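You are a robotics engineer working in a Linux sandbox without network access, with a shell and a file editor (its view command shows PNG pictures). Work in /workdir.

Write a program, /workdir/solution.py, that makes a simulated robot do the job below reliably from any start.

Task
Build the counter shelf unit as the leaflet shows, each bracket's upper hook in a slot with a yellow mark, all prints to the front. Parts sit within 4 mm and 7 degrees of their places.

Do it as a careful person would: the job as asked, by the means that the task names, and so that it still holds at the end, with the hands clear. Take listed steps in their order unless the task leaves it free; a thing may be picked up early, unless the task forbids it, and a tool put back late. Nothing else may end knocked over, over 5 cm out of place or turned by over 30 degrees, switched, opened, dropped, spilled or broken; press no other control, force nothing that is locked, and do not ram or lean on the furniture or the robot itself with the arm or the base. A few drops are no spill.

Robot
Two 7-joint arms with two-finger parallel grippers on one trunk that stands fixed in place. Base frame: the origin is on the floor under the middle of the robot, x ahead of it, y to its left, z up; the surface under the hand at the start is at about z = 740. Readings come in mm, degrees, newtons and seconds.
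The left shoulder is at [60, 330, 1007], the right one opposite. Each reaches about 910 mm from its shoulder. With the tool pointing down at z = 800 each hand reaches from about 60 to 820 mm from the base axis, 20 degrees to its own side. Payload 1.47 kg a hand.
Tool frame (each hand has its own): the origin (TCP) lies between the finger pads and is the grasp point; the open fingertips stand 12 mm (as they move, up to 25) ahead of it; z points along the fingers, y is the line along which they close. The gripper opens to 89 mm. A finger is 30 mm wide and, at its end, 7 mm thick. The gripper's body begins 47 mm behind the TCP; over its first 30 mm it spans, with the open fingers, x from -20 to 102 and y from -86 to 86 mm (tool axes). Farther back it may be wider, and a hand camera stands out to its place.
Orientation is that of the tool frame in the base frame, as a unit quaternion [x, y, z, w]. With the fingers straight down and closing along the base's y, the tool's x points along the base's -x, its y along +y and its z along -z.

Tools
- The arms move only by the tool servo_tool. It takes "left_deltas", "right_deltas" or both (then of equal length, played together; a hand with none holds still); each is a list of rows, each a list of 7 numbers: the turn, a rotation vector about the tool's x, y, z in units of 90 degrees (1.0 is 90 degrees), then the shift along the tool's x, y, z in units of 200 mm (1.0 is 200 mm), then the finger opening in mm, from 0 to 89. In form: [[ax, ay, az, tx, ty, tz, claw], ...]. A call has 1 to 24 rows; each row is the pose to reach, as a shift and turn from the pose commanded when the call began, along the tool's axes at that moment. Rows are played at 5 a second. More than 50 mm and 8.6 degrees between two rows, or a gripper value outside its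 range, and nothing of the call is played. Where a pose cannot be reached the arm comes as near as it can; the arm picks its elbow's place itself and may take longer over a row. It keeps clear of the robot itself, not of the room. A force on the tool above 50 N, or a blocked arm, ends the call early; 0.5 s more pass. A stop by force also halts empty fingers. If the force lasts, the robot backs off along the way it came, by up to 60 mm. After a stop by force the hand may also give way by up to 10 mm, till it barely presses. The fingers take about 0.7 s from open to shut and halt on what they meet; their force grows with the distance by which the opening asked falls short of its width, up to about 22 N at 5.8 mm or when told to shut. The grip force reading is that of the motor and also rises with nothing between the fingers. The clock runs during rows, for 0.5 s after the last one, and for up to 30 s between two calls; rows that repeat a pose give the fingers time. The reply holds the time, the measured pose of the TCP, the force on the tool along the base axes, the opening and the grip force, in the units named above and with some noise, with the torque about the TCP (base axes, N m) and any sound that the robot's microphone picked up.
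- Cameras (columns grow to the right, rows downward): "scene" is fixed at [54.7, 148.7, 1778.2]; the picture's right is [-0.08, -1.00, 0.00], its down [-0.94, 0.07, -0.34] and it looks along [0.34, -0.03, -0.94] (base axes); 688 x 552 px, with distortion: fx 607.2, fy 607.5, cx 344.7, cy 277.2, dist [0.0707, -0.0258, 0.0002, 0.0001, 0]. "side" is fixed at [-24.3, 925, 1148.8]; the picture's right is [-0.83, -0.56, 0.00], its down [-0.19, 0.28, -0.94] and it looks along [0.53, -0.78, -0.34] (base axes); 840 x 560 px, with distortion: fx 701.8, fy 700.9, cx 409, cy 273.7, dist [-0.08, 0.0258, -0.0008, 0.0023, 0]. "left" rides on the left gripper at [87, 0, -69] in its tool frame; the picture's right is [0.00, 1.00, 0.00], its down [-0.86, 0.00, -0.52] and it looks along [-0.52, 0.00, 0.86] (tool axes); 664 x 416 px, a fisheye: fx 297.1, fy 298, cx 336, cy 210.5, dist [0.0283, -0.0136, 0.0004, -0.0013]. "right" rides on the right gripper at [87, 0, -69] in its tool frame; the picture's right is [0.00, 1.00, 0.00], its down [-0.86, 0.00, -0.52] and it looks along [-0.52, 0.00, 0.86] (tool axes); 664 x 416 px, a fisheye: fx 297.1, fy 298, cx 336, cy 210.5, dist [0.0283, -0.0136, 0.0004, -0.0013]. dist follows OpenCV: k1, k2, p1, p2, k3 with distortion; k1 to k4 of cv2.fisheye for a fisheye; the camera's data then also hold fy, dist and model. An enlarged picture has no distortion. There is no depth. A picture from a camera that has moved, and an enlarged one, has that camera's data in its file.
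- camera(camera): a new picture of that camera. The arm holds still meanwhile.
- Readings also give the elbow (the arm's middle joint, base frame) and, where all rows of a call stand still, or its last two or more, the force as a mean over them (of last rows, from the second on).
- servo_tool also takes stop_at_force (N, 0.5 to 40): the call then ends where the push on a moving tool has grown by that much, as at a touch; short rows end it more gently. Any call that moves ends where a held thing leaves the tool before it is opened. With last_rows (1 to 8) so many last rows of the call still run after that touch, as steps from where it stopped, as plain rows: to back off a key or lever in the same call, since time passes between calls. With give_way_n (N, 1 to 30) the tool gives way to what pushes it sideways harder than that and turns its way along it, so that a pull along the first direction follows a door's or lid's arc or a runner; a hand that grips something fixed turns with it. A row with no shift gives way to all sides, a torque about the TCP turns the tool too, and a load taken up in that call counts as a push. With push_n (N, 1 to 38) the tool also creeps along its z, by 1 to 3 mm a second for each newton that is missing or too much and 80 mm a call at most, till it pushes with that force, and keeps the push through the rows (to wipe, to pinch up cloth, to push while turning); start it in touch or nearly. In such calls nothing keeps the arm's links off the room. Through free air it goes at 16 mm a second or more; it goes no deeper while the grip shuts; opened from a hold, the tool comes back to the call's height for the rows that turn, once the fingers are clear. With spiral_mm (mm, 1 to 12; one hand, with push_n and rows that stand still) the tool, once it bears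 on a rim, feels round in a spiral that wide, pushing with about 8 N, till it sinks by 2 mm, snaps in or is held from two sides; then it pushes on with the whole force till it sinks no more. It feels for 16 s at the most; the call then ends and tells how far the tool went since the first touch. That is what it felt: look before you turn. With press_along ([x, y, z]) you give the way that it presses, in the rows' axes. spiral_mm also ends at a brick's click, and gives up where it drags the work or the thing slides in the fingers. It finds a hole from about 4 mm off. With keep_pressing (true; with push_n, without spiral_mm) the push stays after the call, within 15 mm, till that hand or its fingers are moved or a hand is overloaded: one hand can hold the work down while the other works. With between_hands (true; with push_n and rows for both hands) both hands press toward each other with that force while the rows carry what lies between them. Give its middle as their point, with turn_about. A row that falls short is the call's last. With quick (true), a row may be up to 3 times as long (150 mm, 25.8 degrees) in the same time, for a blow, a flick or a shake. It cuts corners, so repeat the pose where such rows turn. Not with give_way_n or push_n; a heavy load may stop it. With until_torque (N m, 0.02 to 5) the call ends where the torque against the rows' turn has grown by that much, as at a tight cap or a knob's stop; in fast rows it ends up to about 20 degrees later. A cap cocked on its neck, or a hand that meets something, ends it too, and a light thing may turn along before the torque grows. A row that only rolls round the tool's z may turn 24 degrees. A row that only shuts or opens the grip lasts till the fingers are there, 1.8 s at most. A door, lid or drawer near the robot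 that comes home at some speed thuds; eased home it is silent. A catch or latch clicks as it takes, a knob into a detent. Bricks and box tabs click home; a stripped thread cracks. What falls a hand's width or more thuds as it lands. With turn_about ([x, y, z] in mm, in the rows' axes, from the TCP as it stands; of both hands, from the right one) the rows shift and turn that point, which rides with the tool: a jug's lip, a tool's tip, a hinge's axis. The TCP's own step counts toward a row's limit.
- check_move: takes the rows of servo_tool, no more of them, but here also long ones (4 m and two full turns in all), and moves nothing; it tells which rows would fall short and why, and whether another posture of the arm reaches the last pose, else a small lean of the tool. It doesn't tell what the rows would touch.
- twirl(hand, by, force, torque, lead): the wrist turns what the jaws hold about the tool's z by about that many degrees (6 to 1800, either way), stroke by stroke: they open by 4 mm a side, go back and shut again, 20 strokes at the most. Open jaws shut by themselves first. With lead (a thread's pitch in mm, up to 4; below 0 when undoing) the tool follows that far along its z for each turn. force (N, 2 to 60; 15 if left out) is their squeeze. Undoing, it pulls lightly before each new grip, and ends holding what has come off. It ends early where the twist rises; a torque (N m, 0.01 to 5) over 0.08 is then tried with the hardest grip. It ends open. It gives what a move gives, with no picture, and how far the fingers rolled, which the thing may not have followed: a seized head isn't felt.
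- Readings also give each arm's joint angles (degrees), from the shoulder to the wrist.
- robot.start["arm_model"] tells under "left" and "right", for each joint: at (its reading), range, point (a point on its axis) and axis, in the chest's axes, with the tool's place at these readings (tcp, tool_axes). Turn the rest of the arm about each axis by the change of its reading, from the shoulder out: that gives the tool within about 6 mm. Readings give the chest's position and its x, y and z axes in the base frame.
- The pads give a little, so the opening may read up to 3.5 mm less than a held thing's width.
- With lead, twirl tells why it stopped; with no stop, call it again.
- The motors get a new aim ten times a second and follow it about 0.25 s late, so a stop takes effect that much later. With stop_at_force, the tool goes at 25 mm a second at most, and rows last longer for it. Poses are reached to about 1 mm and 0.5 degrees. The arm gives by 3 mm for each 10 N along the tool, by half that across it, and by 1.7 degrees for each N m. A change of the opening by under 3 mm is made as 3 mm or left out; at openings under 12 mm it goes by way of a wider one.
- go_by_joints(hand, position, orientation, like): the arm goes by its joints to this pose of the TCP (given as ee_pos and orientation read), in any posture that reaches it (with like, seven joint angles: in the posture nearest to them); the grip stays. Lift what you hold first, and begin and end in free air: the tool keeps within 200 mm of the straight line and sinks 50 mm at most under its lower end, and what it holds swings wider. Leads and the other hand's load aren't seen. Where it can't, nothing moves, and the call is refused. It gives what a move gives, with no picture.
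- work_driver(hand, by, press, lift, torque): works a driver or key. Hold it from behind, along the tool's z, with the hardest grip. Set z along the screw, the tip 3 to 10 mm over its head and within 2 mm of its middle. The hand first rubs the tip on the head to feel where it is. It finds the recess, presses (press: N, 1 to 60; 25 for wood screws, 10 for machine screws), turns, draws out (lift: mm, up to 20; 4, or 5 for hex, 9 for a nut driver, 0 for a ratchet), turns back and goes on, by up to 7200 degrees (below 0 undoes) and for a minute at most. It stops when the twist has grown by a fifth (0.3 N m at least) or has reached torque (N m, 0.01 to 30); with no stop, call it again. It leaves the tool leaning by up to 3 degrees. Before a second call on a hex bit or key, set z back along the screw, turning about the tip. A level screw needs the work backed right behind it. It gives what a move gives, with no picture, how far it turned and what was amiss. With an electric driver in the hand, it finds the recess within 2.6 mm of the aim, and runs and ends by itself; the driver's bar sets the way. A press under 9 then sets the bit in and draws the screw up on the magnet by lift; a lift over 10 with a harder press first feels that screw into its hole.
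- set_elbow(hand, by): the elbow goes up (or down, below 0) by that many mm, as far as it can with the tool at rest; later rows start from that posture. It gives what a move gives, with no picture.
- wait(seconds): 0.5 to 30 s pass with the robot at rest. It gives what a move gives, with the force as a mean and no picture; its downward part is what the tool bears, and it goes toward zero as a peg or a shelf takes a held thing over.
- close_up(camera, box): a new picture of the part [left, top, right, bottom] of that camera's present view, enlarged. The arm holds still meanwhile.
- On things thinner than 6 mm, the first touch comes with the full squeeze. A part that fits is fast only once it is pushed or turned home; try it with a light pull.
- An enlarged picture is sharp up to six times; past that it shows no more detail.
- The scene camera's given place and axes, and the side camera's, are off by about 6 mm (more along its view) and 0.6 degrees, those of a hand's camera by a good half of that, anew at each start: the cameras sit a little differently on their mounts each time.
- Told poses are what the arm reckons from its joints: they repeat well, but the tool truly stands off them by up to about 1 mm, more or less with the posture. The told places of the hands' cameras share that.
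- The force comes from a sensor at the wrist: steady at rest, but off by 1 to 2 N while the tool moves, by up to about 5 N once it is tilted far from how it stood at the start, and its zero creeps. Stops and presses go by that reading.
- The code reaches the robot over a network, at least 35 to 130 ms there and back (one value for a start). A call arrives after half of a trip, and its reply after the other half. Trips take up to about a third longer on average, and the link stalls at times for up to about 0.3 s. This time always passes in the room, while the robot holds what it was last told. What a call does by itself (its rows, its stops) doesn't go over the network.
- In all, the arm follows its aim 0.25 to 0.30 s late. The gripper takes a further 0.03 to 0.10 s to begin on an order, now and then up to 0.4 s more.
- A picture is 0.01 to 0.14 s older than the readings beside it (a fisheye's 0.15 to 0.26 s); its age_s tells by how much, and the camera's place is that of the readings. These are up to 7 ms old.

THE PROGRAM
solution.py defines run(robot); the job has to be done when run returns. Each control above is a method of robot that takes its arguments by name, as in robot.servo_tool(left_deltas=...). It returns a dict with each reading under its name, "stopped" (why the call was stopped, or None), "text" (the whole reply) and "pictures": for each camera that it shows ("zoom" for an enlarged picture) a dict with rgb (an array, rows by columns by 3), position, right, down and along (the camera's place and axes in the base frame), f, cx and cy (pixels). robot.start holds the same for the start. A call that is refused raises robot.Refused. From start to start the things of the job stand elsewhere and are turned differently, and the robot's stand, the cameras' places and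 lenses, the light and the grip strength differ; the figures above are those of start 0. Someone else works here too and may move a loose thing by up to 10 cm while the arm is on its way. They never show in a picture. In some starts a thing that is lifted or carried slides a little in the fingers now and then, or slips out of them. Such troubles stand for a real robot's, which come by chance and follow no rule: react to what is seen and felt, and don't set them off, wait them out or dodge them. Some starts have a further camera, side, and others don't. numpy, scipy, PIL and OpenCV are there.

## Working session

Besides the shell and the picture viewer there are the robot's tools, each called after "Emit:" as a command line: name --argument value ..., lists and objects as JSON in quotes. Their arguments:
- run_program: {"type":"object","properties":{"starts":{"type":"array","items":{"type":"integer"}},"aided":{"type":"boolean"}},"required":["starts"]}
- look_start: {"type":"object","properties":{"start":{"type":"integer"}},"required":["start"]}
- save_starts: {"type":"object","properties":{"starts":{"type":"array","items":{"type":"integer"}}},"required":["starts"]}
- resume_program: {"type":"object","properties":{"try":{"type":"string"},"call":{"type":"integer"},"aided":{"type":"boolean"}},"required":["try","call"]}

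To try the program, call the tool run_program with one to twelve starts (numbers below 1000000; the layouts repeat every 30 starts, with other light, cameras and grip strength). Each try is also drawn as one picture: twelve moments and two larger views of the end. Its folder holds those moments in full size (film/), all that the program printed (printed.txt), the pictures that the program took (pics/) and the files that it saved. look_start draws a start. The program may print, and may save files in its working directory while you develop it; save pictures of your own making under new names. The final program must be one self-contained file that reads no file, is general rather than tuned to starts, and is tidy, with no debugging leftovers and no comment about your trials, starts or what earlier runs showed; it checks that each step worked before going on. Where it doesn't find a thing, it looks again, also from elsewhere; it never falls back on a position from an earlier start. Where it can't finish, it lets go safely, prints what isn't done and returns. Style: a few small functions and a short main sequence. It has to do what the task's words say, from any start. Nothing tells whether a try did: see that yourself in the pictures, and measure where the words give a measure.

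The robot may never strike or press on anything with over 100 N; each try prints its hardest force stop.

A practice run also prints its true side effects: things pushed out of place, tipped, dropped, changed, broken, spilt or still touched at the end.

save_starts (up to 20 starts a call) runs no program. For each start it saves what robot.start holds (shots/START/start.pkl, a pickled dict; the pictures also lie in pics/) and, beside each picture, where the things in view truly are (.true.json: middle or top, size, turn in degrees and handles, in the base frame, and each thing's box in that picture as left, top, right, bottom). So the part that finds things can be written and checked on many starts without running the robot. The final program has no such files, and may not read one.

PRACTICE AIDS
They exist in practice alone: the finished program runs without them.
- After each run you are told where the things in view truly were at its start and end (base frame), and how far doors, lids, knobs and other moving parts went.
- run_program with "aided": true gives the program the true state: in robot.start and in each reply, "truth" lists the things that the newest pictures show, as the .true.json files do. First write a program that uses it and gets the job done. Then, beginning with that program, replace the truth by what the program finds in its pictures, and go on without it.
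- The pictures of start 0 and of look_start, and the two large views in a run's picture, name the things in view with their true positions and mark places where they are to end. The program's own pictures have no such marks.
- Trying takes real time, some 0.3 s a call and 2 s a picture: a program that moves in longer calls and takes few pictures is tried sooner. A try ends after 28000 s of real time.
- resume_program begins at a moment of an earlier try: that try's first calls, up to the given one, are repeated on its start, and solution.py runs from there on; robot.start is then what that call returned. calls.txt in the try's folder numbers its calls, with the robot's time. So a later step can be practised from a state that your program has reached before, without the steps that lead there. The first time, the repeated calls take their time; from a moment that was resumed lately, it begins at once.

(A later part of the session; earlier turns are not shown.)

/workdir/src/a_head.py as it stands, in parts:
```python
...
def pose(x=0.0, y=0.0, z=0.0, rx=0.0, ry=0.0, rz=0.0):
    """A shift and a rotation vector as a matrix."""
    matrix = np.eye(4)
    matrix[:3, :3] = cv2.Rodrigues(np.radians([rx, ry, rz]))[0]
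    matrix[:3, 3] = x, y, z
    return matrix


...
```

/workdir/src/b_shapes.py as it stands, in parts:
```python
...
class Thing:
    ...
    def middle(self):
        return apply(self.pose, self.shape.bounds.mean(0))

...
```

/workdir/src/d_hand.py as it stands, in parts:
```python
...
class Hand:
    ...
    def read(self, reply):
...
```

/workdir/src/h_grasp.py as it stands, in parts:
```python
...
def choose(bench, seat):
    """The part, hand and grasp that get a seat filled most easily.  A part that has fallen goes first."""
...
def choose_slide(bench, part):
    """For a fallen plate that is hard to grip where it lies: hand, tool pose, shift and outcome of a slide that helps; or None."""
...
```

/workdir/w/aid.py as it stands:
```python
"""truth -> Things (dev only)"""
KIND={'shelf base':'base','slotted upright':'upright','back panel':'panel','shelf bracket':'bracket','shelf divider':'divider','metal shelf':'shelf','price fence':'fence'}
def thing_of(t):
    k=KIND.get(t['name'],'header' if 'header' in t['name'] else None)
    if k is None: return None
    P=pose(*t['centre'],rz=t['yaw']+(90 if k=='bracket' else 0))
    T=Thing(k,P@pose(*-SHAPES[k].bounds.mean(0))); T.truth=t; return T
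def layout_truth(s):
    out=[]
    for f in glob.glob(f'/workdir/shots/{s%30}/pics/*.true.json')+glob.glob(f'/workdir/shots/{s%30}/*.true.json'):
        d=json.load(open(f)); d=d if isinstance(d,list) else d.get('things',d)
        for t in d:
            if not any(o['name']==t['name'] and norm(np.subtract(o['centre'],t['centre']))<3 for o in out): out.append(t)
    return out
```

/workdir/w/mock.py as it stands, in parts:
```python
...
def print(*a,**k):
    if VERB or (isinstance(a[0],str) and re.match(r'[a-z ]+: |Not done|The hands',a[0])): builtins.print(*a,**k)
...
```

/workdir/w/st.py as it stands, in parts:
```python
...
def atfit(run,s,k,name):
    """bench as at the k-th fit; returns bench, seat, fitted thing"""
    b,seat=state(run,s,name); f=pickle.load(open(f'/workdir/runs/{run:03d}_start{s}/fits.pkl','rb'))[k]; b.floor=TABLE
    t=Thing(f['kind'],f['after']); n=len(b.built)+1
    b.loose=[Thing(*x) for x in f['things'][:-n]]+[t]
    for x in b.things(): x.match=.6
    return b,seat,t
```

```bash
cd /workdir && cat src/f_find.py
```

```text
# ---------------------------------------------------------------- finding parts on the table

PARTS = {"shelf": 2, "panel": 2, "fence": 3, "divider": 4, "bracket": 4, "header": 1, "upright": 2}
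RACKS = {"plate rack": 1, "small rack": 1, "holder": 1}
TINTS = {"base": (-1.5, 0, 1), "upright": (-1.5, 0, 0.7), "shelf": (-6, 0, 6.3), "header": (-2, 3, -1), "fence": (-1, 3, -2),
         "panel": (-1, 0, 2), "divider": (-2, 0, 2), "bracket": (1.5, -2.5, 1), **dict.fromkeys(RACKS, (3, 0, -3))}

# How parts rest: length and width of a level section, its heights over the table, the part's pose under its middle
STANCES = {
    "base": [(240, 18, [41], pose())],
    "upright": [(21, 21, [70, 100, 150, 200, 225], pose())],
    "shelf": [(223, 92, [15], pose())],
    "fence": [(190, 3, [33], pose(z=6))],
    "panel": [(187, 3, [100], pose(z=6))],
    "divider": [(66, 3, [41], pose(z=4))],
    "bracket": [(82, 3, [44], pose(46.4, 0, 46))],
    "header": [(240, 4, [70], pose(z=2)), (240, 55, [15], pose(0, 44, 12, rx=90)), (240, 55, [15], pose(0, -44, 12, rx=-90))],
    "plate rack": [(300, 210, [18], pose())], "small rack": [(252, 115, [22], pose())], "holder": [(244, 50, [18], pose())],
}


def likeness(view, kind):
    """For each pixel, how much more of a part's colour it has than the table, up to 1, and how well it is lit."""
    table = view.project(np.mgrid[230:850:15, -450:520:15, TABLE:TABLE + 1].reshape(3, -1).T).astype(int)
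    shown = np.zeros(view.rgb.shape[:2], np.uint8)
    shown[tuple(table.clip(0, np.subtract(shown.shape[::-1], 1)).T[::-1])] = 1
    colours = np.log(view.rgb + 0.1 * np.median(view.rgb) + 2)
    colours -= np.median(colours[shown * uncovered(view, []) > 0], 0)
    light = (0.1 + cv2.blur(np.float32(colours[..., 0] > -0.5), (65, 65))) ** 3
    return np.tanh(colours @ np.float32(TINTS[kind])).clip(-0.1), light


def uncovered(view, things):
    """A mask of the picture without its rim, the fingers and the things."""
    mask, lens = np.zeros(view.rgb.shape[:2], np.uint8), view.picture
    cv2.circle(mask[4:-4, 4:-4], (int(lens["cx"]), int(lens["cy"])), int(1.07 * lens["f"]), 1, -1)
    for place, boxes in [*view.blocks[:-1], *((t.pose, t.shape.boxes) for t in things)]:
        for low, high in boxes:
            spots = view.project(apply(place, skin([(low - 2, high + 2)], 30)))
            cv2.fillConvexPoly(mask, cv2.convexHull(np.int32(spots)), 0)
    return mask


class Atlas:
    """Survey pictures thrown onto level planes, where whatever has that height coincides in all of them."""

    CELL, HALF, MIDDLE = 3.0, 210, (530, 90)

    def __init__(self, views, kind, masked=()):
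        self.layers = []
        for view in views:
            like, light = likeness(view, kind)
            weight = light * uncovered(view, masked)
            self.layers.append((view, np.dstack([like * weight, weight])))

    def plane(self, height):
        """How much each spot at a height over the table looks like the part.  Near views count most."""
        steps = np.arange(-self.HALF, self.HALF) * self.CELL
        x, y = np.meshgrid(steps + self.MIDDLE[0], steps + self.MIDDLE[1])
        points, total = np.dstack([x, y, np.full_like(x, TABLE + height)]), np.float32([0, 0.2])
        for view, layer in self.layers:
            far = np.float32(norm(points - view.camera()[:3, 3], axis=-1, keepdims=True))
            total = total + view.sample(layer, view.project(points)) * (500 / far.clip(380)) ** 4
        return total[..., 0] / total[..., 1]

    def guesses(self, length, width, heights, count):
        """The frames on the table in which a rectangle of the part's colour stands out most, with scores."""
        tint = np.mean([self.plane(height) for height in heights], 0)
        found = []
        for yaw in np.arange(0, 180, max(2, 500 // length)):
            turn = cv2.getRotationMatrix2D((self.HALF, self.HALF), float(yaw), 1)
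            score = standing_out(cv2.warpAffine(tint, turn, tint.shape), round(length / self.CELL), round(width / self.CELL))
            for row, column in np.argwhere((score == cv2.dilate(score, np.ones((7, 7)))) & (score > 0.06)):
                place = pose(*self.MIDDLE, TABLE, rz=yaw)
                place[:3, 3] = apply(place, [(column - self.HALF) * self.CELL, (row - self.HALF) * self.CELL, 0])
                if 205 < place[0, 3] < 900 and -420 < place[1, 3] < 620:
                    found.append((score[row, column], place))
        best = []
        for score, place in sorted(found, key=lambda f: -f[0]):
            if len(best) < count and all(np.any(np.abs(apply(inv(b), place[:3, 3])[:2]) > (length / 2 + 8, width / 2 + 12))
                                         for _, b in best):
                best.append((score, place))
        return best


def standing_out(image, length, width):
    """By how much a rectangle about each pixel exceeds its four borders."""
    third = cv2.blur(image, (length // 3 | 1, width | 1))
    thirds = [np.roll(third, k * (length // 3), 1) for k in (-1, 0, 1)]
    side, end = cv2.blur(image, (length | 1, 3)), cv2.blur(image, (3, width | 1))
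    borders = [np.roll(side, s * (width // 2 + 3), 0) for s in SIDES] + [np.roll(end, s * (length // 2 + 3), 1) for s in SIDES]
    worst = np.max([np.minimum(*pair) for pair in itertools.combinations(borders, 2)] if width > 6 else borders, 0)
    return (np.mean(thirds, 0) + np.min(thirds, 0) - np.mean(borders, 0) - worst) / 2


def hiders(thing, things):
    """What may hide a thing: all the others, but for another guess at the same thing."""
    return [t for t in things if t.kind != thing.kind or norm(t.middle() - thing.middle()) > 12]


def at_rest(thing):
    """Whether a thing stands or lies on the table in one of its usual ways."""
    return any(norm(thing.pose[2, :3] - stance[2, :3]) < 0.13 and abs(thing.pose[2, 3] - TABLE - stance[2, 3]) < 6
               for *_, stance in STANCES.get(thing.kind, ()))


def leeway(thing, shift, turn):
    """How far off a loose thing may be, in its own axes."""
    if not at_rest(thing):
        size = np.diff(thing.shape.bounds, axis=0)[0]
        return np.r_[shift, shift, shift, np.minimum(np.degrees(2 * shift / np.sqrt(size @ size - size ** 2)), 3 * shift)]
    upward = np.abs(thing.pose[2, :3]) > 0.8
    rise, lean = {"header": (5, 3), "panel": (0.7, (2.5, 0.3, 1)), "fence": (0.7, (1.5, 0.3, 1)),
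                  "divider": (0.7, (1.5, 0.4, 1)), "bracket": (0.7, (1.5, 0.7, 1))}.get(thing.kind, (0.7, 0.3))
    return np.r_[np.where(upward, rise, shift), np.where(upward, turn, lean)]


def nearest_views(views, thing, count):
    points = apply(thing.pose, skin([thing.shape.bounds], 40))
    return sorted(views, key=lambda v: -v.sees(points, []).mean() ** 2 / norm(v.camera()[:3, 3] - thing.middle()))[:count]


def overlap(a, b):
    """Whether the middle of either thing lies within the other."""
    return any(gaps(apply(inv(t.pose), [u.middle()]), t.shape.bounds[None])[0] < 8 for t, u in ((a, b), (b, a)))


def rivals(a, b):
    """Whether two things cannot both be there."""
    return overlap(a, b) and (a.kind == b.kind or at_rest(a) and at_rest(b) and (a.kind in RACKS) == (b.kind in RACKS))


def best_apart(found, count, known):
    """Of things with their merits, the best few that are good enough and lie clear of each other and of those known."""
    chosen = []
    for merit, thing in sorted(found, key=lambda f: -f[0]):
        if merit > 0.5 and not any(rivals(thing, other) for other in known + chosen):
            chosen.append(thing)
            thing.merit = merit  #D
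    return chosen[:count]


def find_resting(views, kind, count, known):
    """Things of a kind that rest in the usual way, with their merits; the search goes on until so many are sure."""
    atlas, found = Atlas(views, kind), []
    guesses = [(rank, score, place, stance) for *section, stance in STANCES[kind]
               for rank, (score, place) in enumerate(atlas.guesses(*section, count + 14))]
    for rank, score, place, stance in sorted(guesses, key=lambda g: g[0]):
        if rank > count + 1 and len(best_apart([f for f in found if f[0] > 0.6], count, known)) == count:
            break
        for turn in range(0, 360, {"upright": 45, "base": 180, "shelf": 180, "bracket": 180, "header": 180}.get(kind, 360)):
            guess = Thing(kind, place @ pose(rz=turn) @ stance)
            if not any(rivals(guess, other) for other in known):
                spread = leeway(guess, 7, 12) if kind == "upright" else leeway(guess, 4, 2)
                thing = fit(guess, nearest_views(views, guess, 5), hiders(guess, known), spread)
                found.append((thing.match + 0.5 * score, thing))
    return found


@functools.cache
def stencil(kind):
    """Points on a part's middle plane, from its middle: the first half on the part, the second half just round it."""
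    low, high = SHAPES[kind].bounds
    flat = np.arange(3) != (high - low).argmin()
    points = RANDOM.uniform(low - 10, high + 10, (4000, 3))
    gap = gaps(points[:, flat], SHAPES[kind].boxes[..., flat])
    return (np.vstack([points[(gap < -0.5) & (gap > -18)][:90], points[(gap > 3) & (gap < 10)][:90]]) - (low + high) / 2) * flat


def climb(score, middles, turns):
    """Improve many poses by small random steps, and drop the worst of them as it goes.  Gives them best first."""
    merit, count = score(middles, turns), len(middles)
    for stage in range(150):
        size = RANDOM.choice([0.15, 0.4, 1.0], (len(merit), 1)) * 0.99 ** stage
        moved = middles + RANDOM.normal(size=middles.shape) * 14 * size
        turned = Rotation.from_rotvec(RANDOM.normal(size=middles.shape) * 0.45 * size).as_matrix() @ turns
        tried = score(moved, turned)
        better = tried > merit
        middles[better], turns[better], merit[better] = moved[better], turned[better], tried[better]
        keep = np.argsort(-merit)[:int(count * 0.985 ** stage)]
        middles, turns, merit = middles[keep], turns[keep], merit[keep]
    return zip(merit, middles, turns)


def stray_guesses(atlas, earlier, kind, relief, count):
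    """Poses, resting anyhow on the known things, in which a part's colour is new since the earlier atlas; with scores."""
    step, points = np.array([atlas.CELL, atlas.CELL, 6.0]), stencil(kind)
    corner = np.r_[np.subtract(atlas.MIDDLE, atlas.HALF * atlas.CELL), TABLE]
    volume = np.dstack([np.float16(atlas.plane(h) - earlier.plane(h).clip(0)).T for h in np.arange(48) * step[2]])

    def score(middles, turns):
        spots = points @ turns.transpose(0, 2, 1) + middles[:, None]
        cells = np.int16((spots - corner) / step + 0.5).clip(0, np.subtract(volume.shape, 1))
        on, beside = np.split(np.float32(volume[cells[..., 0], cells[..., 1], cells[..., 2]]), 2, 1)
        body = spots[:, :len(points) // 2]
        hover = relief.headroom(body[:, ::2])[1].min(1) - np.ptp(SHAPES[kind].bounds, axis=0).min() / 2
        unlikely = 0.006 * hover.clip(0) + 0.02 * (TABLE - body[..., 2].min(1)).clip(0) + (middles[:, 0] < 210)
        return on.mean(1) - 0.5 * on.std(1) - 0.6 * beside.mean(1) - unlikely

    spots = RANDOM.uniform((210, -420, TABLE), (900, 620, TABLE + 280), (400000, 3))
    odds = np.float64(volume[tuple(np.int16((spots - corner) / step).T)]).clip(0.02) ** 3
    odds *= np.exp(-np.abs(relief.headroom(spots)[1]) / 40)
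    best = []
    for merit, middle, turn in climb(score, RANDOM.choice(spots, 3000, p=odds / odds.sum()), Rotation.random(3000, RANDOM).as_matrix()):
        guess = Thing(kind, frame(middle, turn.T) @ pose(*-SHAPES[kind].bounds.mean(0)))
        if len(best) < count and all(distance(guess, other) > 18 for _, other in best):
            best.append((merit, guess))
    return best


def distance(a, b):
    """How far apart the bounds of two things lie, whichever way round they are."""
    return norm(a.corners()[:, None] - b.corners(), axis=-1).min(1).max()


def flips(kind):
    """The turns that bring a part nearly onto itself; those of the first half keep its top up."""
    middle = pose(*SHAPES[kind].bounds.mean(0))
    axis = pose(-87.5, 0, -6, ry=10.8) if kind == "bracket" else middle
    return [axis @ pose(rx=over) @ inv(axis) @ middle @ pose(rz=turn) @ inv(middle)
            for over in (0, 180) for turn in range(0, 360, 90 if kind == "upright" else 180)]


def face(thing):
    """Points on a part's middle plane."""
    return apply(thing.pose, np.split(stencil(thing.kind), 2)[0] + thing.shape.bounds.mean(0))


def sunk(thing, others):
    """A penalty for a pose that reaches into the table, or into a rack otherwise than by its slot."""
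    points = apply(thing.pose, thing.shape.edges[:, 0])
    racks = [t for t in others if t.kind in RACKS and not at_rest(thing)]
    buried = sum(np.mean(gaps(apply(inv(t.pose), points.clip((0, -np.inf, TABLE + 8))), t.shape.boxes) < -3) for t in racks)
    return 0.03 * max(0, TABLE - 2 - np.percentile(points[:, 2], 15)) + 0.4 * buried


def credit(thing, views, others):
    """How well the views bear out a fitted part, by its edges and by how much of it shows in its colour."""
    points = face(thing)
    seen = np.array([view.sees(points, others) for view in views])
    colours = np.log(np.vstack([view.sample(view.rgb, view.project(points[None])) for view in views]) + 6)
    tinted = np.where(seen, np.tanh(colours @ TINTS[thing.kind] - 0.5).clip(0), 0.2 * seen.any(0))
    return thing.match + 0.35 * tinted.mean() - sunk(thing, others)


def locate(thing, views, others, spread):
    """Fit a part where it is expected, or much farther off if the views clearly say so."""
    best = fit(thing, views, others, spread)
    for wider in (5, 10, 10):
        far = fit(thing, views, others, np.multiply(spread, wider))
        best = far if credit(far, views, others) > credit(best, views, others) + 0.06 else best
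        if best.match > FOUND + 0.05:
            break
    return best


def puzzle_out(part, views, others, rounds):
    """The pose of a part that lies anyhow, by fits from a guess that is lowered, turned over and jolted at random."""
    middle, places = pose(*part.shape.bounds.mean(0)), [pose(z=-drop) @ part.pose for drop in (0, 12, 24)]
    part = Thing(part.kind, part.pose)
    for jolt in np.minimum(range(rounds), 1):
        fits = [fit(guess, views, others, leeway(guess, 7, 3)) for guess in (Thing(part.kind, place) for place in places)]
        part = max([part, *fits], key=lambda t: credit(t, views, others))
        places = [part.pose @ flip @ middle @ pose(*jolt * RANDOM.normal(size=6) * leeway(part, 7, 3)) @ inv(middle)
                  for flip in flips(part.kind)]
    return part


def find_strays(views, kind, count, known, outset):
    """Things of a kind that lie anyhow, with their merits.  The outset is the views and things from before the work."""
    def atlas(views, things):
        tint = unit(np.array(TINTS[kind]))
        return Atlas(views, kind, [t for t in things if t.kind == "leaflet" or unit(np.array(TINTS[t.kind])) @ tint > 0.7])

    relief, found = Relief(known, apply(pose(550, 100), rim(450, 800, 0))[:, 0], TABLE, None), []
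    for score, guess in stray_guesses(atlas(views, known), atlas(*outset), kind, relief, count + 7):
        thing = puzzle_out(guess, nearest_views(views, guess, 5), known, 2)
        found.append((thing.match + 0.6 * score - 0.13 - sunk(thing, known), thing))
        print("   stray", kind, "%.2f %.2f" % (score, thing.match), guess.middle().round(), thing.middle().round())  #D
    return found


def find_leaflet(views, base, known):
    seeds = [pose(base.middle()[0] + x, base.middle()[1] + y, TABLE, rz=-90) for x in (130, 180, 230) for y in (-70, 0, 70)]
    views = sorted(views, key=lambda v: norm(v.camera()[:3, 3] - seeds[4][:3, 3]))[:3]
    return max((fit(Thing("leaflet", seed), views, known, (25, 20, 1, 0.3, 0.3, 3)) for seed in seeds), key=lambda t: t.match)


# The face that carries a print or marks: its points along the part, across it, and half the part's thickness
FACES = {"fence": (np.arange(-92, 92, 0.7), np.arange(18, 28.5, 0.7), 1.5),
         "header": (np.arange(-110, 110, 0.7), np.arange(25, 65, 0.7), 2.0),
         "upright": (np.arange(50, 225, 0.7), np.arange(-8, 8.1, 0.7), 10.0)}


def face_colours(thing, view, others):
    """The log colours of a thing's front in a picture, and which of them show."""
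    along, across, half = FACES[thing.kind]
    x, z = np.meshgrid(along, across)[::-1 if thing.kind == "upright" else 1]
    points = apply(thing.pose, np.dstack([x, np.full_like(x, -half), z]))
    seen = view.sees(points.reshape(-1, 3), [thing, *others]).reshape(x.shape)
    facing = unit(thing.middle() - view.camera()[:3, 3]) @ thing.pose[:3, 1]
    colours = cv2.GaussianBlur(view.sample(view.rgb, view.project(points)), (0, 0), 1.3)
    return np.log(colours + 0.05 * np.median(view.rgb) + 2), seen & (facing > 0.2)


def printed(thing, views, others):
    """Above zero if the pictures show a print or marks where the thing should have them, below if they show none."""
    strengths = []
    for view in views if thing.kind in FACES else ():
        colours, seen = face_colours(thing, view, others)
        if seen.mean() > 0.4:
            strengths.append(np.percentile(norm(colours - cv2.blur(colours, (35, 1)), axis=-1)[seen], 90))
    return 1.5 * np.clip(np.mean(strengths) - 0.26, -0.2, 0.2) if strengths else 0.0


def yellowness(post, views, others):
    """How yellow the front of an upright shows round each slot."""
    marks = [post.marks]
    for colours, seen in (face_colours(post, view, others) for view in views):
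        yellow = colours @ [0.5, 0.5, -1]
        yellow = (yellow - np.median(yellow)) * seen
        marks.append([np.percentile(yellow[:, np.abs(FACES["upright"][0] - z) < 9], 85) for z in SLOTS])
    return np.max(marks, 0)
```

```bash
cd /workdir && cat w/st.py w/res.py w/rec.py w/x10.py w/mock.py; ls runs | tail -20; df -h /workdir | tail -1
```

```text
__name__='x'
exec(open('/workdir/w/vf.py').read())
class Rb: pass
def state(run,s,name):
    r=Rb(); r.start=pickle.load(open(f'/workdir/shots/{s%30}/start.pkl','rb')); b=Bench(r)
    d=pickle.load(open(f'/workdir/runs/{run:03d}_start{s}/state_{name}.pkl','rb'))
    def mk(L):
        out=[]
        for k,p,i,m in L:
            t=Thing(k,p); t.inspected,t.marks,t.match=i,m,.6; out.append(t)
        return out
    b.loose,b.built,b.fixed,b.area=mk(d['loose']),mk(d['built']),mk(d['fixed']),d['area']
    for h,(m,c) in zip(b.hands,d['hands']): h.mount,h.claw=m,c
    b.floor=TABLE; it=leaflet(b)
    for t in b.built[1:]+[None]:
        seat=next(it); seat.part=t
    return b,seat
def atfit(run,s,k,name):
    """bench as at the k-th fit; returns bench, seat, fitted thing"""
    b,seat=state(run,s,name); f=pickle.load(open(f'/workdir/runs/{run:03d}_start{s}/fits.pkl','rb'))[k]; b.floor=TABLE
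    t=Thing(f['kind'],f['after']); n=len(b.built)+1
    b.loose=[Thing(*x) for x in f['things'][:-n]]+[t]
    for x in b.things(): x.match=.6
    return b,seat,t
"""res.py RUN START seat_name [xN] : dev build that resumes at the mark of that seat"""
import sys,pickle,glob,base64,zlib,numpy as np,subprocess
run,s,name=int(sys.argv[1]),int(sys.argv[2]),sys.argv[3]; D=f'/workdir/runs/{run:03d}_start{s}'
d=pickle.load(open(f'{D}/state_{name}.pkl','rb'))
if 'start' not in d:
    st=pickle.load(open(f'/workdir/shots/{s%30}/start.pkl','rb')); V=pickle.load(open(D+'/views.pkl','rb'))
    d['start']=dict(arm_model=st['arm_model'],pictures={h:next(v['pic'] for v in V if v['hand']==h) for h in('left','right')})
if len(sys.argv)>6:
    f=pickle.load(open(D+'/fits.pkl','rb'))[int(sys.argv[6])]; V=pickle.load(open(D+'/views.pkl','rb')); n=len(d['built'])+1
    d['loose']=[(k,p,False,np.zeros(8)) for k,p in f['things'][:-n]]+[(f['kind'],f['after'],True,np.zeros(8))]
    v=V[f['views'][-1]]; d['call']=v['call']-1; d['hands']=[(m,89.0) for m,c in d['hands']]
def plain(x):
    if isinstance(x,np.ndarray): return ('A',x.tolist())
    if isinstance(x,np.generic): return x.item()
    if isinstance(x,dict): return {k:plain(v) for k,v in x.items()}
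    if isinstance(x,(list,tuple)): return [plain(v) for v in x]
    return x
src=''.join(open(f).read() for f in sorted(glob.glob('/workdir/src/*.py')))
src+=f'''
_STATE={plain(d)!r}
def _un(x):
    if isinstance(x,tuple): return np.array(x[1])
    if isinstance(x,dict): return {{k:_un(v) for k,v in x.items()}}
    if isinstance(x,list): return [_un(v) for v in x]
    return x
def restore(robot):
    d=_un(_STATE); st=dict(robot.start); st.update(d['start']); robot.n=d['call']
    for p in st['pictures'].values(): p['rgb']=np.zeros((416,664,3),np.uint8)
    st['stopped']=None; robot.start=st; b=Bench(robot)
    def mk(L):
        out=[]
        for k,p,i,m in L:
            t=Thing(k,p); t.inspected,t.marks,t.match=i,m,.6; out.append(t)
        return out
    b.loose,b.built,b.fixed,b.area=mk(d['loose']),mk(d['built']),mk(d['fixed']),d['area']
    for h,(m,c) in zip(b.hands,d['hands']): h.mount,h.claw=m,c
    b.floor=TABLE; begin(b); it=leaflet(b)
    import pickle,glob
    L=pickle.load(open({D!r}+'/views.pkl','rb'))[:10]; files=[f for f in sorted(glob.glob({D!r}+'/pics/*.png'),key=lambda f:int(f.split('/')[-1].split('_')[0])) if '/000_' not in f]
    d0=pickle.load(open({D!r}+'/state_left_upright.pkl','rb'))
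    b.outset=[View(dict(l['pic'],rgb=cv2.imread(f)[:,:,::-1].copy()),b.hands[l['hand']=='right'],l['tool'],l['blocks']) for l,f in zip(L,files)],mk(d0['loose']+d0['built']+d0['fixed'])
    for t in b.built[1:]+[None]:
        seat=next(it); seat.part=t
    return b,seat,it
UNTIL={sys.argv[5].replace('_',' ') if len(sys.argv)>5 and sys.argv[5]!='-' else None!r}
def run(robot):
    bench,seat,rest=restore(robot)
    for seat in itertools.chain([seat],rest):
        if seat.name==UNTIL: break
        mark(bench,seat); fill(bench,seat)
    else:
        for hand in bench.hands: bench.park(hand)
'''
if len(sys.argv)>4 and sys.argv[4]!='-': src+=open(f'/workdir/w/{sys.argv[4]}.py').read()
open('/workdir/solution.py','w').write(src+open('/workdir/w/rec.py').read()); compile(open('/workdir/solution.py').read(),'s','exec')
print('resume',D.split('/')[-1],'call',d['call'])

# ---- dev recorder
import pickle as _pk, time as _tm, builtins as _bi, traceback as _tb
def print(*a,**k):
    with open('log.txt','a') as f: _bi.print(*a,**k,file=f)
np.set_printoptions(precision=2,suppress=True,linewidth=200)
_LOG=[]; _TRUTH=[None]; _TAG=['']; _FITS=[]; _B=[None]
_look0=Hand.look
def _look(self,at=None):
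    v=_look0(self,at); v.index=len(_LOG)
    _LOG.append(dict(pic={k:x for k,x in v.picture.items() if k!='rgb'},hand=self.name,tool=v.tool,opening=self.opening,blocks=list(v.blocks),mload=(self.mate.load.kind,self.mate.pose@self.mate.load.pose) if self.mate.load else None,mount=self.mount.copy(),joints=self.joints,tag=_TAG[0],truth=_TRUTH[0],load=(self.load.kind,self.load.pose) if self.load else None,call=SPY.n))
    _pk.dump(_LOG,open('views.pkl','wb')); return v
Hand.look=_look
def note(thing,found,views,tag=''):
    print('  fit',tag,thing.kind,'%.2f'%found.match,vector(inv(thing.pose)@found.pose),'v',[v.index for v in views])
    _FITS.append(dict(kind=thing.kind,before=thing.pose,after=found.pose,match=found.match,views=[v.index for v in views],tools=[v.tool for v in views],tag=tag,seat=_TAG[0],things=[(t.kind,t.pose) for t in _B[0].things() if t is not thing]))
    _pk.dump(_FITS,open('fits.pkl','wb'))
def begin(bench): _B[0]=bench; _TAG[0]='survey'
def mark(bench,seat):
    _TAG[0]=seat.name
    if seat.name=='left upright': print([(t.kind[:3],round(t.match,2)) for t in bench.things()],[h.mount for h in bench.hands])
    print('==',seat.name,'call',SPY.n,'t',SPY.time,'cpu %.0f'%_tm.process_time())
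    st=lambda L:[(t.kind,t.pose,t.inspected,t.marks) for t in L]
    _pk.dump(dict(call=SPY.n,start=dict(arm_model=SPY.start['arm_model'],pictures={h.name:{k:x for k,x in h.lens.items() if k!='rgb'} for h in bench.hands}),loose=st(bench.loose),built=st(bench.built),fixed=st(bench.fixed),area=bench.area,hands=[(h.mount,h.claw) for h in bench.hands]),open('state_%s.pkl'%seat.name.replace(' ','_'),'wb'))
class _Spy:
    def __init__(s,r): s.r=r; s.start=r.start; s.Refused=r.Refused; s.n=0; s.time=0
    def __getattr__(s,k):
        f=getattr(s.r,k)
        def g(**kw):
            r=f(**kw); s.n+=1; s.kw=kw; s.time=r.get('time',s.time); s.last=r
            if r.get('truth'): _TRUTH[0]=r['truth']
            if r.get('stopped'): print('   [%d] stop: %s'%(s.n,r['stopped'][:80]))
            return r
        return g
_run0=run
def run(robot):
    global SPY
    SPY=_Spy(robot); t=_tm.time(); c=_tm.process_time()
    _pk.dump(robot.start.get('truth'),open('truth.pkl','wb'))
    try: _run0(SPY)
    except Exception as e: print(_tb.format_exc()[-900:]); _bi.print('EXC',_TAG[0],repr(e)[:150])
    finally: print('calls',SPY.n,'sim',SPY.time,'real %.0f cpu %.0f'%(_tm.time()-t,_tm.process_time()-c))
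cv2.setNumThreads(1)
try:
    import ctypes as _ct
        _d=_ct.CDLL(_l)
        for _n in ('openblas_set_num_threads','scipy_openblas_set_num_threads64_','scipy_openblas_set_num_threads','openblas_set_num_threads64_'):
            if hasattr(_d,_n): getattr(_d,_n)(1)
except Exception: pass

# ---- practice harness: let parts fall early in the carry, to exercise the recovery
_DROP={'plan':None,'rng':None,'odds':{'upright':.3,'fence':.45,'panel':.35,'divider':.3,'bracket':.2,'shelf':.25,'header':.6}}
_play0=Hand.play
def _play(self,path,claw=None,**o):
    p=_DROP['plan']
    if p and self.load and claw is None and len(path)>1:
        lift='stop_at_force' in o
        if lift and p[0]=='carry': return _play0(self,path,claw,**o)
        _DROP['plan']=None; k=min(p[1],len(path)-1,21)
        steps=[vector(inv(self.pose)@q) for q in path[:k+2]]
        rows=[[*(s[3:]/90),*(s[:3]/200),0 if i<k else min(89,self.grasp.width+9)] for i,s in enumerate(steps)]
        kind,self.load=self.load.kind,None; self.claw=rows[-1][-1]
        self.call('servo_tool',**{self.name+'_deltas':rows},**o); self.call('wait',seconds=1.0)
        print('  DROP',kind,p,self.pose[:3,3].round())
        raise Lost(f'the {kind} was made to fall')
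    return _play0(self,path,claw,**o)
Hand.play=_play
_fill0=fill
def fill(bench,seat):
    if _DROP['rng'] is None:
        b=bench.built[0].middle(); _DROP['rng']=np.random.default_rng(int(abs(bench.hands[0].mount[0])*1e6))
        if any(norm(b[:2]-q)<6 for q in QUIET): _DROP['odds']=dict.fromkeys(_DROP['odds'],0)
    r=_DROP['rng']; _DROP['plan']=None
    if r.random()<_DROP['odds'][seat.kind]: _DROP['plan']=('lift',int(r.integers(7,13))) if r.random()<.3 else ('carry',int(r.integers(1,11)))
    try: _fill0(bench,seat)
    except Trouble as t:
        if seat.kind not in('fence','divider'): raise
        print('SKIPPED: ',seat.name); _DROP['plan']=None; PARTS[seat.kind]-=1; stand_down(bench)
        for x in [x for x in bench.loose if x.kind==seat.kind and not at_rest(x)]: bench.loose.remove(x); bench.fixed.append(x)
QUIET=[(544,154),(589,150),(710,114)]
"""kinematic mock: mock.py starts  (planning only; vision stubbed)"""
exec(open('/workdir/w/dev.py').read()); exec(open('/workdir/w/aid.py').read()); import time,os,builtins,traceback
cv2.setNumThreads(1); VERB=os.environ.get('V')
def print(*a,**k):
    if VERB or (isinstance(a[0],str) and re.match(r'[a-z ]+: |Not done|The hands',a[0])): builtins.print(*a,**k)
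def note(*a): pass
def fit(thing,views,others,spread):
    t=Thing(thing.kind,thing.pose); t.match=.7 if views else 0; return t
def printed(*a): return 0
def yellowness(*a): return np.array([0,0,2,0,0,0,2,0.])
def look_round(*a): pass
def feel_in(hand,seat): hand.move(seat.tool(hand.load.pose,seat.end))
class Mock:
    class Refused(Exception): pass
    def __init__(s,st): s.start=st; s.r={k:v for k,v in st.items()}; s.r['stopped']=None; s.n=0; s.rows=0; s.P={}; s.worst=0
    def servo_tool(s,**kw):
        s.n+=1
        for h in s.b.hands:
            rows=kw.get(h.name+'_deltas')
            if rows:
                path=[h.pose@pose(*np.multiply(r[3:6],200),*np.multiply(r[:3],90)) for r in rows]; s.rows+=len(rows)
                for a,b in zip([h.pose]+path,path):
                    v=vector(inv(a)@b); assert norm(v[:3])<50 and norm(v[3:])<8.6,v
                s.worst=max(s.worst,strain(h,path).max()); p=path[-1]
                s.r[h.name+'_ee_pos']=p[:3,3]; s.r[h.name+'_orientation']=Rotation.from_matrix(p[:3,:3]).as_quat()
                s.r[h.name+'_joint angles']=Hand.POSTURE[:6]+[h.side*winding(h,path)[-1]]; s.r[h.name+'_elbow']=h.posture(p)[1][0]
                s.r[h.name+'_opening']=rows[-1][6] or h.grasp.width
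        return s.r
    def wait(s,**k): s.n+=1; return s.r
    set_elbow=go_by_joints=wait
    def camera(s,camera): s.n+=1; return dict(pictures={camera:s.start['pictures'][camera]})
    def close_up(s,camera,box): s.n+=1; return dict(pictures={'zoom':s.start['pictures'][camera]})
def make(s):
    r=Mock(pickle.load(open(f'/workdir/shots/{s%30}/start.pkl','rb'))); b=r.b=Bench(r)
    T=[thing_of(t) for t in layout_truth(s)]; F=[f for f in glob.glob('/workdir/pics/found*.pkl') if int(f[19:-4])%30==s%30]
    if F: T=[Thing(*x) for x in pickle.load(open(F[-1],'rb'))]
    else:
        f=[t for t in T if t.kind=='fence'][0]; T+=[Thing('fence',f.pose@pose(y=d)) for d in (-43,43)]
    b.built=[t for t in T if t.kind=='base']; b.loose=[t for t in T if t.kind!='base']; m=b.built[0].middle()
    for t in T: t.match=.7
    x=max(m[0]+150,max(t.corners()[:,0].max() for t in T if abs(t.middle()[1]-m[1])<230)+10)
    b.fixed=[Thing('leaflet',pose(x,m[1],740,rz=-90))]; b.area=np.vstack([t.corners() for t in T if t.kind not in RACKS]+[NEAR_EDGE]); b.floor=TABLE
    for h in b.hands: h.shift((0,0,1130-h.pose[2,3]))
    return r,b
_choose=choose; LINE=['']
def choose(bench,seat):
    p=_choose(bench,seat); LINE[0]+=' '+seat.kind[0]+p[1].name[0].upper(); return p
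_ho=hand_over
def hand_over(b,g,s): LINE[0]+='>'; return _ho(b,g,s)
if __name__=='__main__':
  for s in map(int,sys.argv[1].split(',')):
    r,b=make(s); t0=time.time(); LINE[0]=''
    try:
        for seat in leaflet(b):
            print('==',seat.name)
            if any(t.kind==seat.kind for t in b.loose): fill(b,seat)
    except Trouble as e: LINE[0]+=' FAIL '+str(e)
    stand_down(b)
    builtins.print(s,'%d'%heading(b.built[0].pose[:2,0]),LINE[0],'calls',r.n,'rows',r.rows,'strain %.2f'%r.worst,'%.0fs'%(time.time()-t0),flush=True)
033_start168
033_start172
033_start173
033_start175
033_start176
033_start177
033_start178
033_start179
034_start150
034_start175
034_start178
034_start181
034_start182
034_start184
034_start187
034_start190
034_start194
034_start197
034_start200
035_start187
/dev/vda        252G  9.4G   72G  12% /
```

```bash
cd /workdir && sed -i 's/^    set_elbow=go_by_joints=wait/    set_elbow=go_by_joints=wait\n    def check_move(s,**k): return dict(text="ok")/' w/mock.py && cat w/vf.py | head -40; for s in 182 184 200; do echo == $s; python3 w/vf.py 34 $s | awk '{print}' | grep -n "bracket\|divider\|fence" | awk 'length<200' | head -0; done; python3 w/vf.py 34 182 | grep -n "13[5-9]\|24:" | head
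```

```text
"""vf.py run start fitidx,fitidx.. [scale] : draws fits"""
exec(open('/workdir/w/dev.py').read())
def loadrun(run,s):
    V,H=runviews(run,s); d=glob.glob(f'/workdir/runs/{run:03d}_start{s}')[0]
    for v in V: H[v.log['hand']].mount=v.log['mount']
    return V,pickle.load(open(d+'/fits.pkl','rb'))
def show(V,F,idx,out='pics/vf.png',cols=3,scale=.8,which='after'):
    ims=[]
    for k in idx:
        f=F[k]; t=Thing(f['kind'],f[which]); o=hiders(t,[Thing(*x) for x in f['things']])
        for i in f['views']:
            v=V[i]; v.tool=f['tools'][f['views'].index(i)] if 'tools' in f else v.tool
            im=draw(v,[t],o,gain=1.5)
            cv2.putText(im,'%d v%d %s %.2f'%(k,i,f['kind'],f['match']),(5,18),0,.6,(0,255,255),2); ims.append(im)
    grid(ims,out,cols,scale)
if __name__=='__main__':
    V,F=loadrun(int(sys.argv[1]),int(sys.argv[2]))
    if len(sys.argv)<4:
        for k,f in enumerate(F): print(k,f['seat'],f['tag'],f['kind'],'%.2f'%f['match'],f['views'])
    else: show(V,F,[int(k) for k in sys.argv[3].split(',')],scale=float(sys.argv[4]) if len(sys.argv)>4 else .8)
== 182
== 184
== 200
73:72 lower left bracket seated bracket 0.16 [135, 132, 134, 133, 130]
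74:73 lower left bracket  bracket 0.74 [137, 138, 139]
136:135 lower left divider ref shelf 0.61 [208]
137:136 lower left divider held divider 0.77 [208]
138:137 lower left divider ref shelf 0.63 [209]
139:138 lower left divider held divider 0.76 [209]
140:139 lower left divider seated divider 0.63 [210, 211]
```

```bash
cd /workdir && python3 w/vf.py 34 184 | grep "18[5-7]" | head -3; python3 w/vf.py 34 200 | grep "\[29[4-6]\|\[46[0-2]" | head; cat > /tmp/t1.py <<'E'
exec(open('/workdir/w/st.py').read())
import time,sys
def note(*a): pass
np.set_printoptions(precision=1,suppress=True,linewidth=200)
for spec in sys.argv[1:]:
    s,k,name=spec.split(':'); b,seat,t=atfit(34,int(s),int(k),name)
    print('=====',spec,t.kind,t.middle(),'normal',t.pose[:3,1],'x',t.pose[:3,0])
    for i in range(3):
        t0=time.process_time(); p=choose_slide(b,t); print('cpu %.1f'%(time.process_time()-t0))
        if not p: break
        t.pose=p[3]
    t0=time.process_time()
    try:
        part,hand,g=choose(b,seat); print(part is t,'depth',g.depth,'width',g.width,'tool z',(part.pose@g.aim)[:3,2])
    except Trouble as e: print(e)
    print('cpu %.1f'%(time.process_time()-t0))
E
OMP_NUM_THREADS=1 python3 /tmp/t1.py 187:120:lower_fence 194:57:upper_panel 197:40:lower_panel 190:30:bottom_fence 182:24:bottom_fence 182:73:lower_left_bracket
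```

```text
131 lower right divider  divider 0.68 [185, 186, 187]
185 upper fence ref shelf 0.66 [244]
186 upper fence held fence 0.81 [244]
246 lower left divider  divider 0.77 [294, 295, 296]
320 upper left divider  divider 0.75 [460, 461, 462]
===== 187:120:lower_fence fence [393.6 -63.  760.7] normal [-0. -0. -1.] x [ 0.1 -1.   0. ]
 slide -6.8 None
cpu 2.8
 plan left 4.9 [ 37.5 -22.5  15.  -90.   -0.   -0. ] 42 0.0
True depth 3.0 width 30.0 tool z [-0. -0. -1.]
cpu 4.4
===== 194:57:upper_panel panel [ 476.  -195.6  760.1] normal [ 0. -0.  1.] x [-0.1 -1.  -0. ]
 slide 28.9 ('right', array([ 476. , -195.6,  789.6,  119.9, -134.2,   -0. ]), array([-7.8, 29. ,  0. ]), array([ 516.4, -172. ,  759.6,   66.1,  -74. ,  -74. ]))
cpu 28.6
 slide 20.8 None
cpu 13.3
 plan right 32.9 [-93.5   0.  108.5 180.    0.    0. ] 27 9.899494936611664
True depth 14 width 3.0 tool z [ 0.7 -0.1 -0.7]
cpu 15.0
===== 197:40:lower_panel panel [ 457.7 -142.2  758.7] normal [-0.  0.  1.] x [ 0.  1. -0.]
 slide 27.2 ('left', array([ 457.7, -142.2,  788.2,    0.3,  180. ,    0. ]), array([ 0., 30.,  0.]), array([ 409.2, -112. ,  759.2,   69.4,   69.1,   69.1]))
cpu 17.1
 slide 19.2 None
cpu 13.6
 plan right 34.3 [105.  -0.   0.  -0. -90.  -0.] 27 9.899494936611664
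True depth 14 width 3.0 tool z [-0.  -0.7 -0.7]
cpu 11.9
===== 190:30:bottom_fence fence [428.8  -6.  758.4] normal [ 0.5 -0.  -0.9] x [ 0.1 -1.   0.1]
 slide 26.8 None
cpu 1.2
 plan left 30.1 [ -0.   -0.   42.5   0.  180.    0. ] 16 0.0
False depth 13 width 3 tool z [-0. -0. -1.]
cpu 2.7
===== 182:24:bottom_fence fence [388.2 115.3 752.7] normal [ 0.  -0.1 -1. ] x [-0.2 -1.   0.1]
 slide 5.8 ('left', array([ 397.3,  158. ,  782.5,  100.1, -123.7,   22.2]), array([ -0., -80.,   0.]), array([373.5,  38.4, 759.4, -63.2,  78. , -78. ]))
cpu 1.9
 slide -4.6 None
cpu 0.9
 plan right 6.7 [-52.5 -22.5  15.   -0.  127.3 127.3] 42 0.0
True depth 3.0 width 30.0 tool z [ 0. -0. -1.]
cpu 2.3
===== 182:73:lower_left_bracket bracket [283.4  88.1 755.3] normal [-0.1 -0.7  0.7] x [ 1.  -0.1 -0. ]
 slide 2.0 ('left', array([ 282.4,   77.4,  788.7, -107.9,  118. ,   23.9]), array([26., 15.,  0.]), array([346.6,  78.8, 764.6,  89.9,  -4. ,  -4. ]))
cpu 6.6
 slide -6.3 None
cpu 0.6
 plan left 5.2 [ -39.2   21.8  -18.4   -0.  -127.3  127.3] 49 0.0
True depth 3.0 width 36.7 tool z [ 0.  0. -1.]
cpu 1.9
```

```bash
cd /workdir && OMP_NUM_THREADS=1 python3 /tmp/t1.py 184:131:lower_right_divider 200:246:lower_left_divider 200:320:upper_left_divider; OMP_NUM_THREADS=1 python3 w/vv.py 34:190:30 34:182:24 2>&1 | tail -3; cat w/vv.py
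```

```text
===== 184:131:lower_right_divider divider [422.7  65.9 765.3] normal [ 0.1 -0.   1. ] x [ 1.  -0.3 -0.1]
 slide 2.0 ('right', array([412.4,  68.8, 798.8,  21.3, 153.7,  -4.7]), array([-20. ,  34.6,   0. ]), array([408.2, 119.8, 765.1,  89.4, -12.4, -12.4]))
cpu 2.8
 slide -6.6 None
cpu 0.6
 plan right 5.9 [ -21.    21.4   20.    -0.  -127.3  127.3] 52 0.0
True depth 3.0 width 40.0 tool z [-0.  0. -1.]
cpu 11.4
===== 200:246:lower_left_divider divider [334.7 232.1 765.2] normal [ 0. -0.  1.] x [-1.   0.1  0. ]
 slide 0.9 ('right', array([334.7, 232.1, 794.7,   9.1, 179.8,   0. ]), array([-19.3,   5.2,   0. ]), array([313.4, 217.4, 764.3,   6.3, 124.3, 124.3]))
cpu 8.6
 slide -6.8 None
cpu 0.7
no fence is within reach
cpu 0.7
===== 200:320:upper_left_divider divider [351.2 182.1 765.4] normal [-0.  0. -1.] x [ 1.   0.2 -0. ]
 slide -6.6 None
cpu 0.7
no shelf is within reach
cpu 0.4
"""vv.py run:start:view,view ... : draws the (non-ref) fits that used these views, before (red) and after (green)"""
__name__='x'; exec(open('/workdir/w/vf.py').read()); ims=[]
for a in sys.argv[1:]:
    run,s,vs=a.split(':'); V,F=loadrun(int(run),int(s))
    for i in map(int,vs.split(',')):
        f=[f for f in F if i in f['views'] and f['tag']!='ref']; v=V[i]
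        if not f: ims.append(draw(v,[],gain=1.5)); continue
        f=f[-1]; v.tool=f['tools'][f['views'].index(i)]; t=Thing(f['kind'],f['after']); o=hiders(t,[Thing(*x) for x in f['things']])
        im=draw(v,[t],o,gain=1.5); b=Thing(f['kind'],f['before']); e=apply(b.pose,b.shape.edges).mean(1)
        if distance(b,t)>2:
            for u,w in v.project(e[v.sees(e,[b,*o])]): cv2.circle(im,(int(u*16),int(w*16)),10,(0,0,255),-1,cv2.LINE_AA,4)
        cv2.putText(im,'%s v%d %s %.2f'%(s,i,f['kind'],f['match']),(5,18),0,.6,(0,255,255),2); ims.append(im)
grid(ims,'pics/a.png',3,.9)
```

```bash
cd /workdir && python3 w/vf.py 34 190 | sed -n 28,34p; OMP_NUM_THREADS=1 python3 w/vf.py 34 190 30 .7; python3 w/res.py 34 182 bottom_fence - lower_panel 24
```

```text
27 bottom fence  fence 0.78 [46, 47]
28 bottom fence  fence 0.84 [48]
29 bottom fence seated fence 0.46 [52, 57, 51, 58, 49]
30 bottom fence  fence 0.72 [59, 60, 61]
31 bottom fence  fence 0.74 [62, 63]
32 bottom fence  fence 0.76 [64, 65]
33 bottom fence  fence 0.84 [66]
resume 034_start182 call 298
```

View /workdir/pics/vf.png

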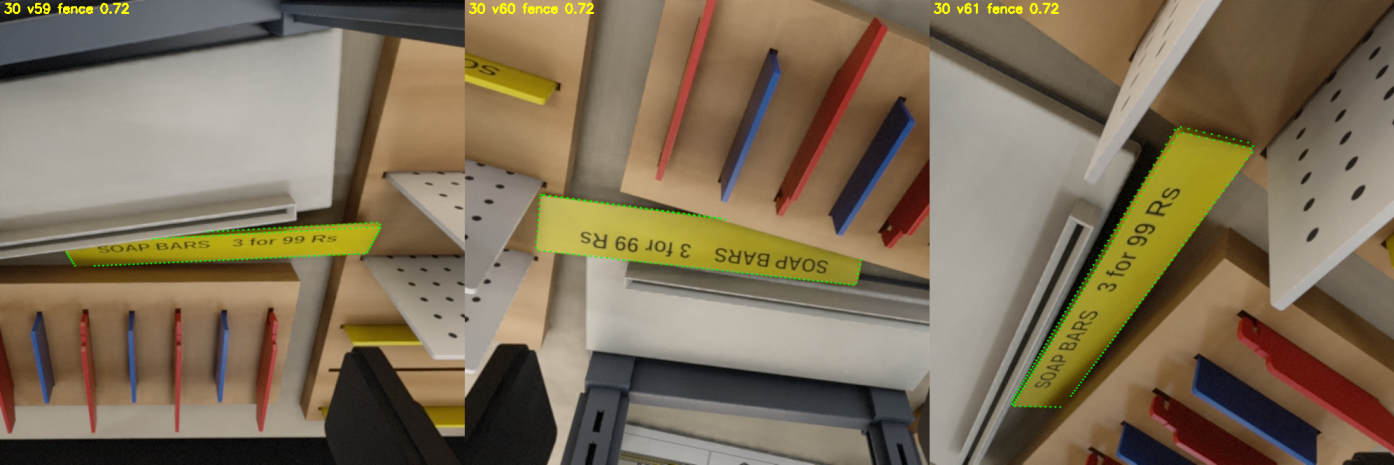

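Emit:
resume_program --try "034_start182" --call 298

```text
start 182: the program ran to its end; ended at 1874 s after 774 calls; force stops 0; side effects: none; picture: runs/036_start182/film.png
truly, at the start (base frame, mm): shelf base middle [488.0, 205.0, 761.0], turned -92.0 degrees; slotted upright middle [622.0, 0.0, 856.0], turned 4.0 degrees; back panel middle [408.0, -47.0, 794.0], turned -88.0 degrees; slotted upright middle [602.0, 139.0, 856.0], turned -124.0 degrees; back panel middle [463.0, -45.0, 794.0], turned -88.0 degrees; shelf bracket middle [312.0, 299.0, 765.0], turned -94.0 degrees; shelf divider middle [327.0, 330.0, 764.0], turned -4.0 degrees; shelf bracket middle [307.0, 238.0, 765.0], turned -94.0 degrees; shelf divider middle [323.0, 268.0, 764.0], turned -4.0 degrees; metal shelf middle [296.0, 486.0, 757.0], turned -96.0 degrees; price fence middle [313.0, -50.0, 761.0], turned -88.0 degrees; shelf bracket middle [303.0, 176.0, 765.0], turned -94.0 degrees; shelf divider middle [318.0, 206.0, 764.0], turned -4.0 degrees; shelf bracket middle [299.0, 114.0, 765.0], turned -94.0 degrees; shelf divider middle [314.0, 144.0, 764.0], turned -4.0 degrees; metal shelf middle [427.0, 489.0, 757.0], turned -92.0 degrees
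truly, at the end (base frame, mm): shelf base middle [488.0, 205.0, 761.0], turned -92.0 degrees; slotted upright middle [533.0, 99.0, 864.0], turned -92.0 degrees; back panel middle [420.0, -54.0, 794.0], turned -89.0 degrees; slotted upright middle [539.0, 309.0, 864.0], turned -92.0 degrees; back panel middle [466.0, -53.0, 794.0], turned -89.0 degrees; shelf bracket middle [312.0, 300.0, 765.0], turned -94.0 degrees; shelf divider middle [327.0, 330.0, 764.0], turned -4.0 degrees; shelf bracket middle [307.0, 238.0, 765.0], turned -94.0 degrees; shelf divider middle [322.0, 268.0, 764.0], turned -4.0 degrees; metal shelf middle [296.0, 486.0, 757.0], turned -96.0 degrees; price fence middle [394.0, 37.0, 759.0], turned -94.0 degrees; shelf bracket middle [303.0, 176.0, 765.0], turned -94.0 degrees; shelf divider middle [318.0, 206.0, 764.0], turned -4.0 degrees; shelf bracket middle [299.0, 114.0, 765.0], turned -94.0 degrees; shelf divider middle [314.0, 144.0, 764.0], turned -4.0 degrees; metal shelf middle [427.0, 489.0, 757.0], turned -92.0 degrees
EXC bottom fence Trouble('the bottom fence could not be set')
```

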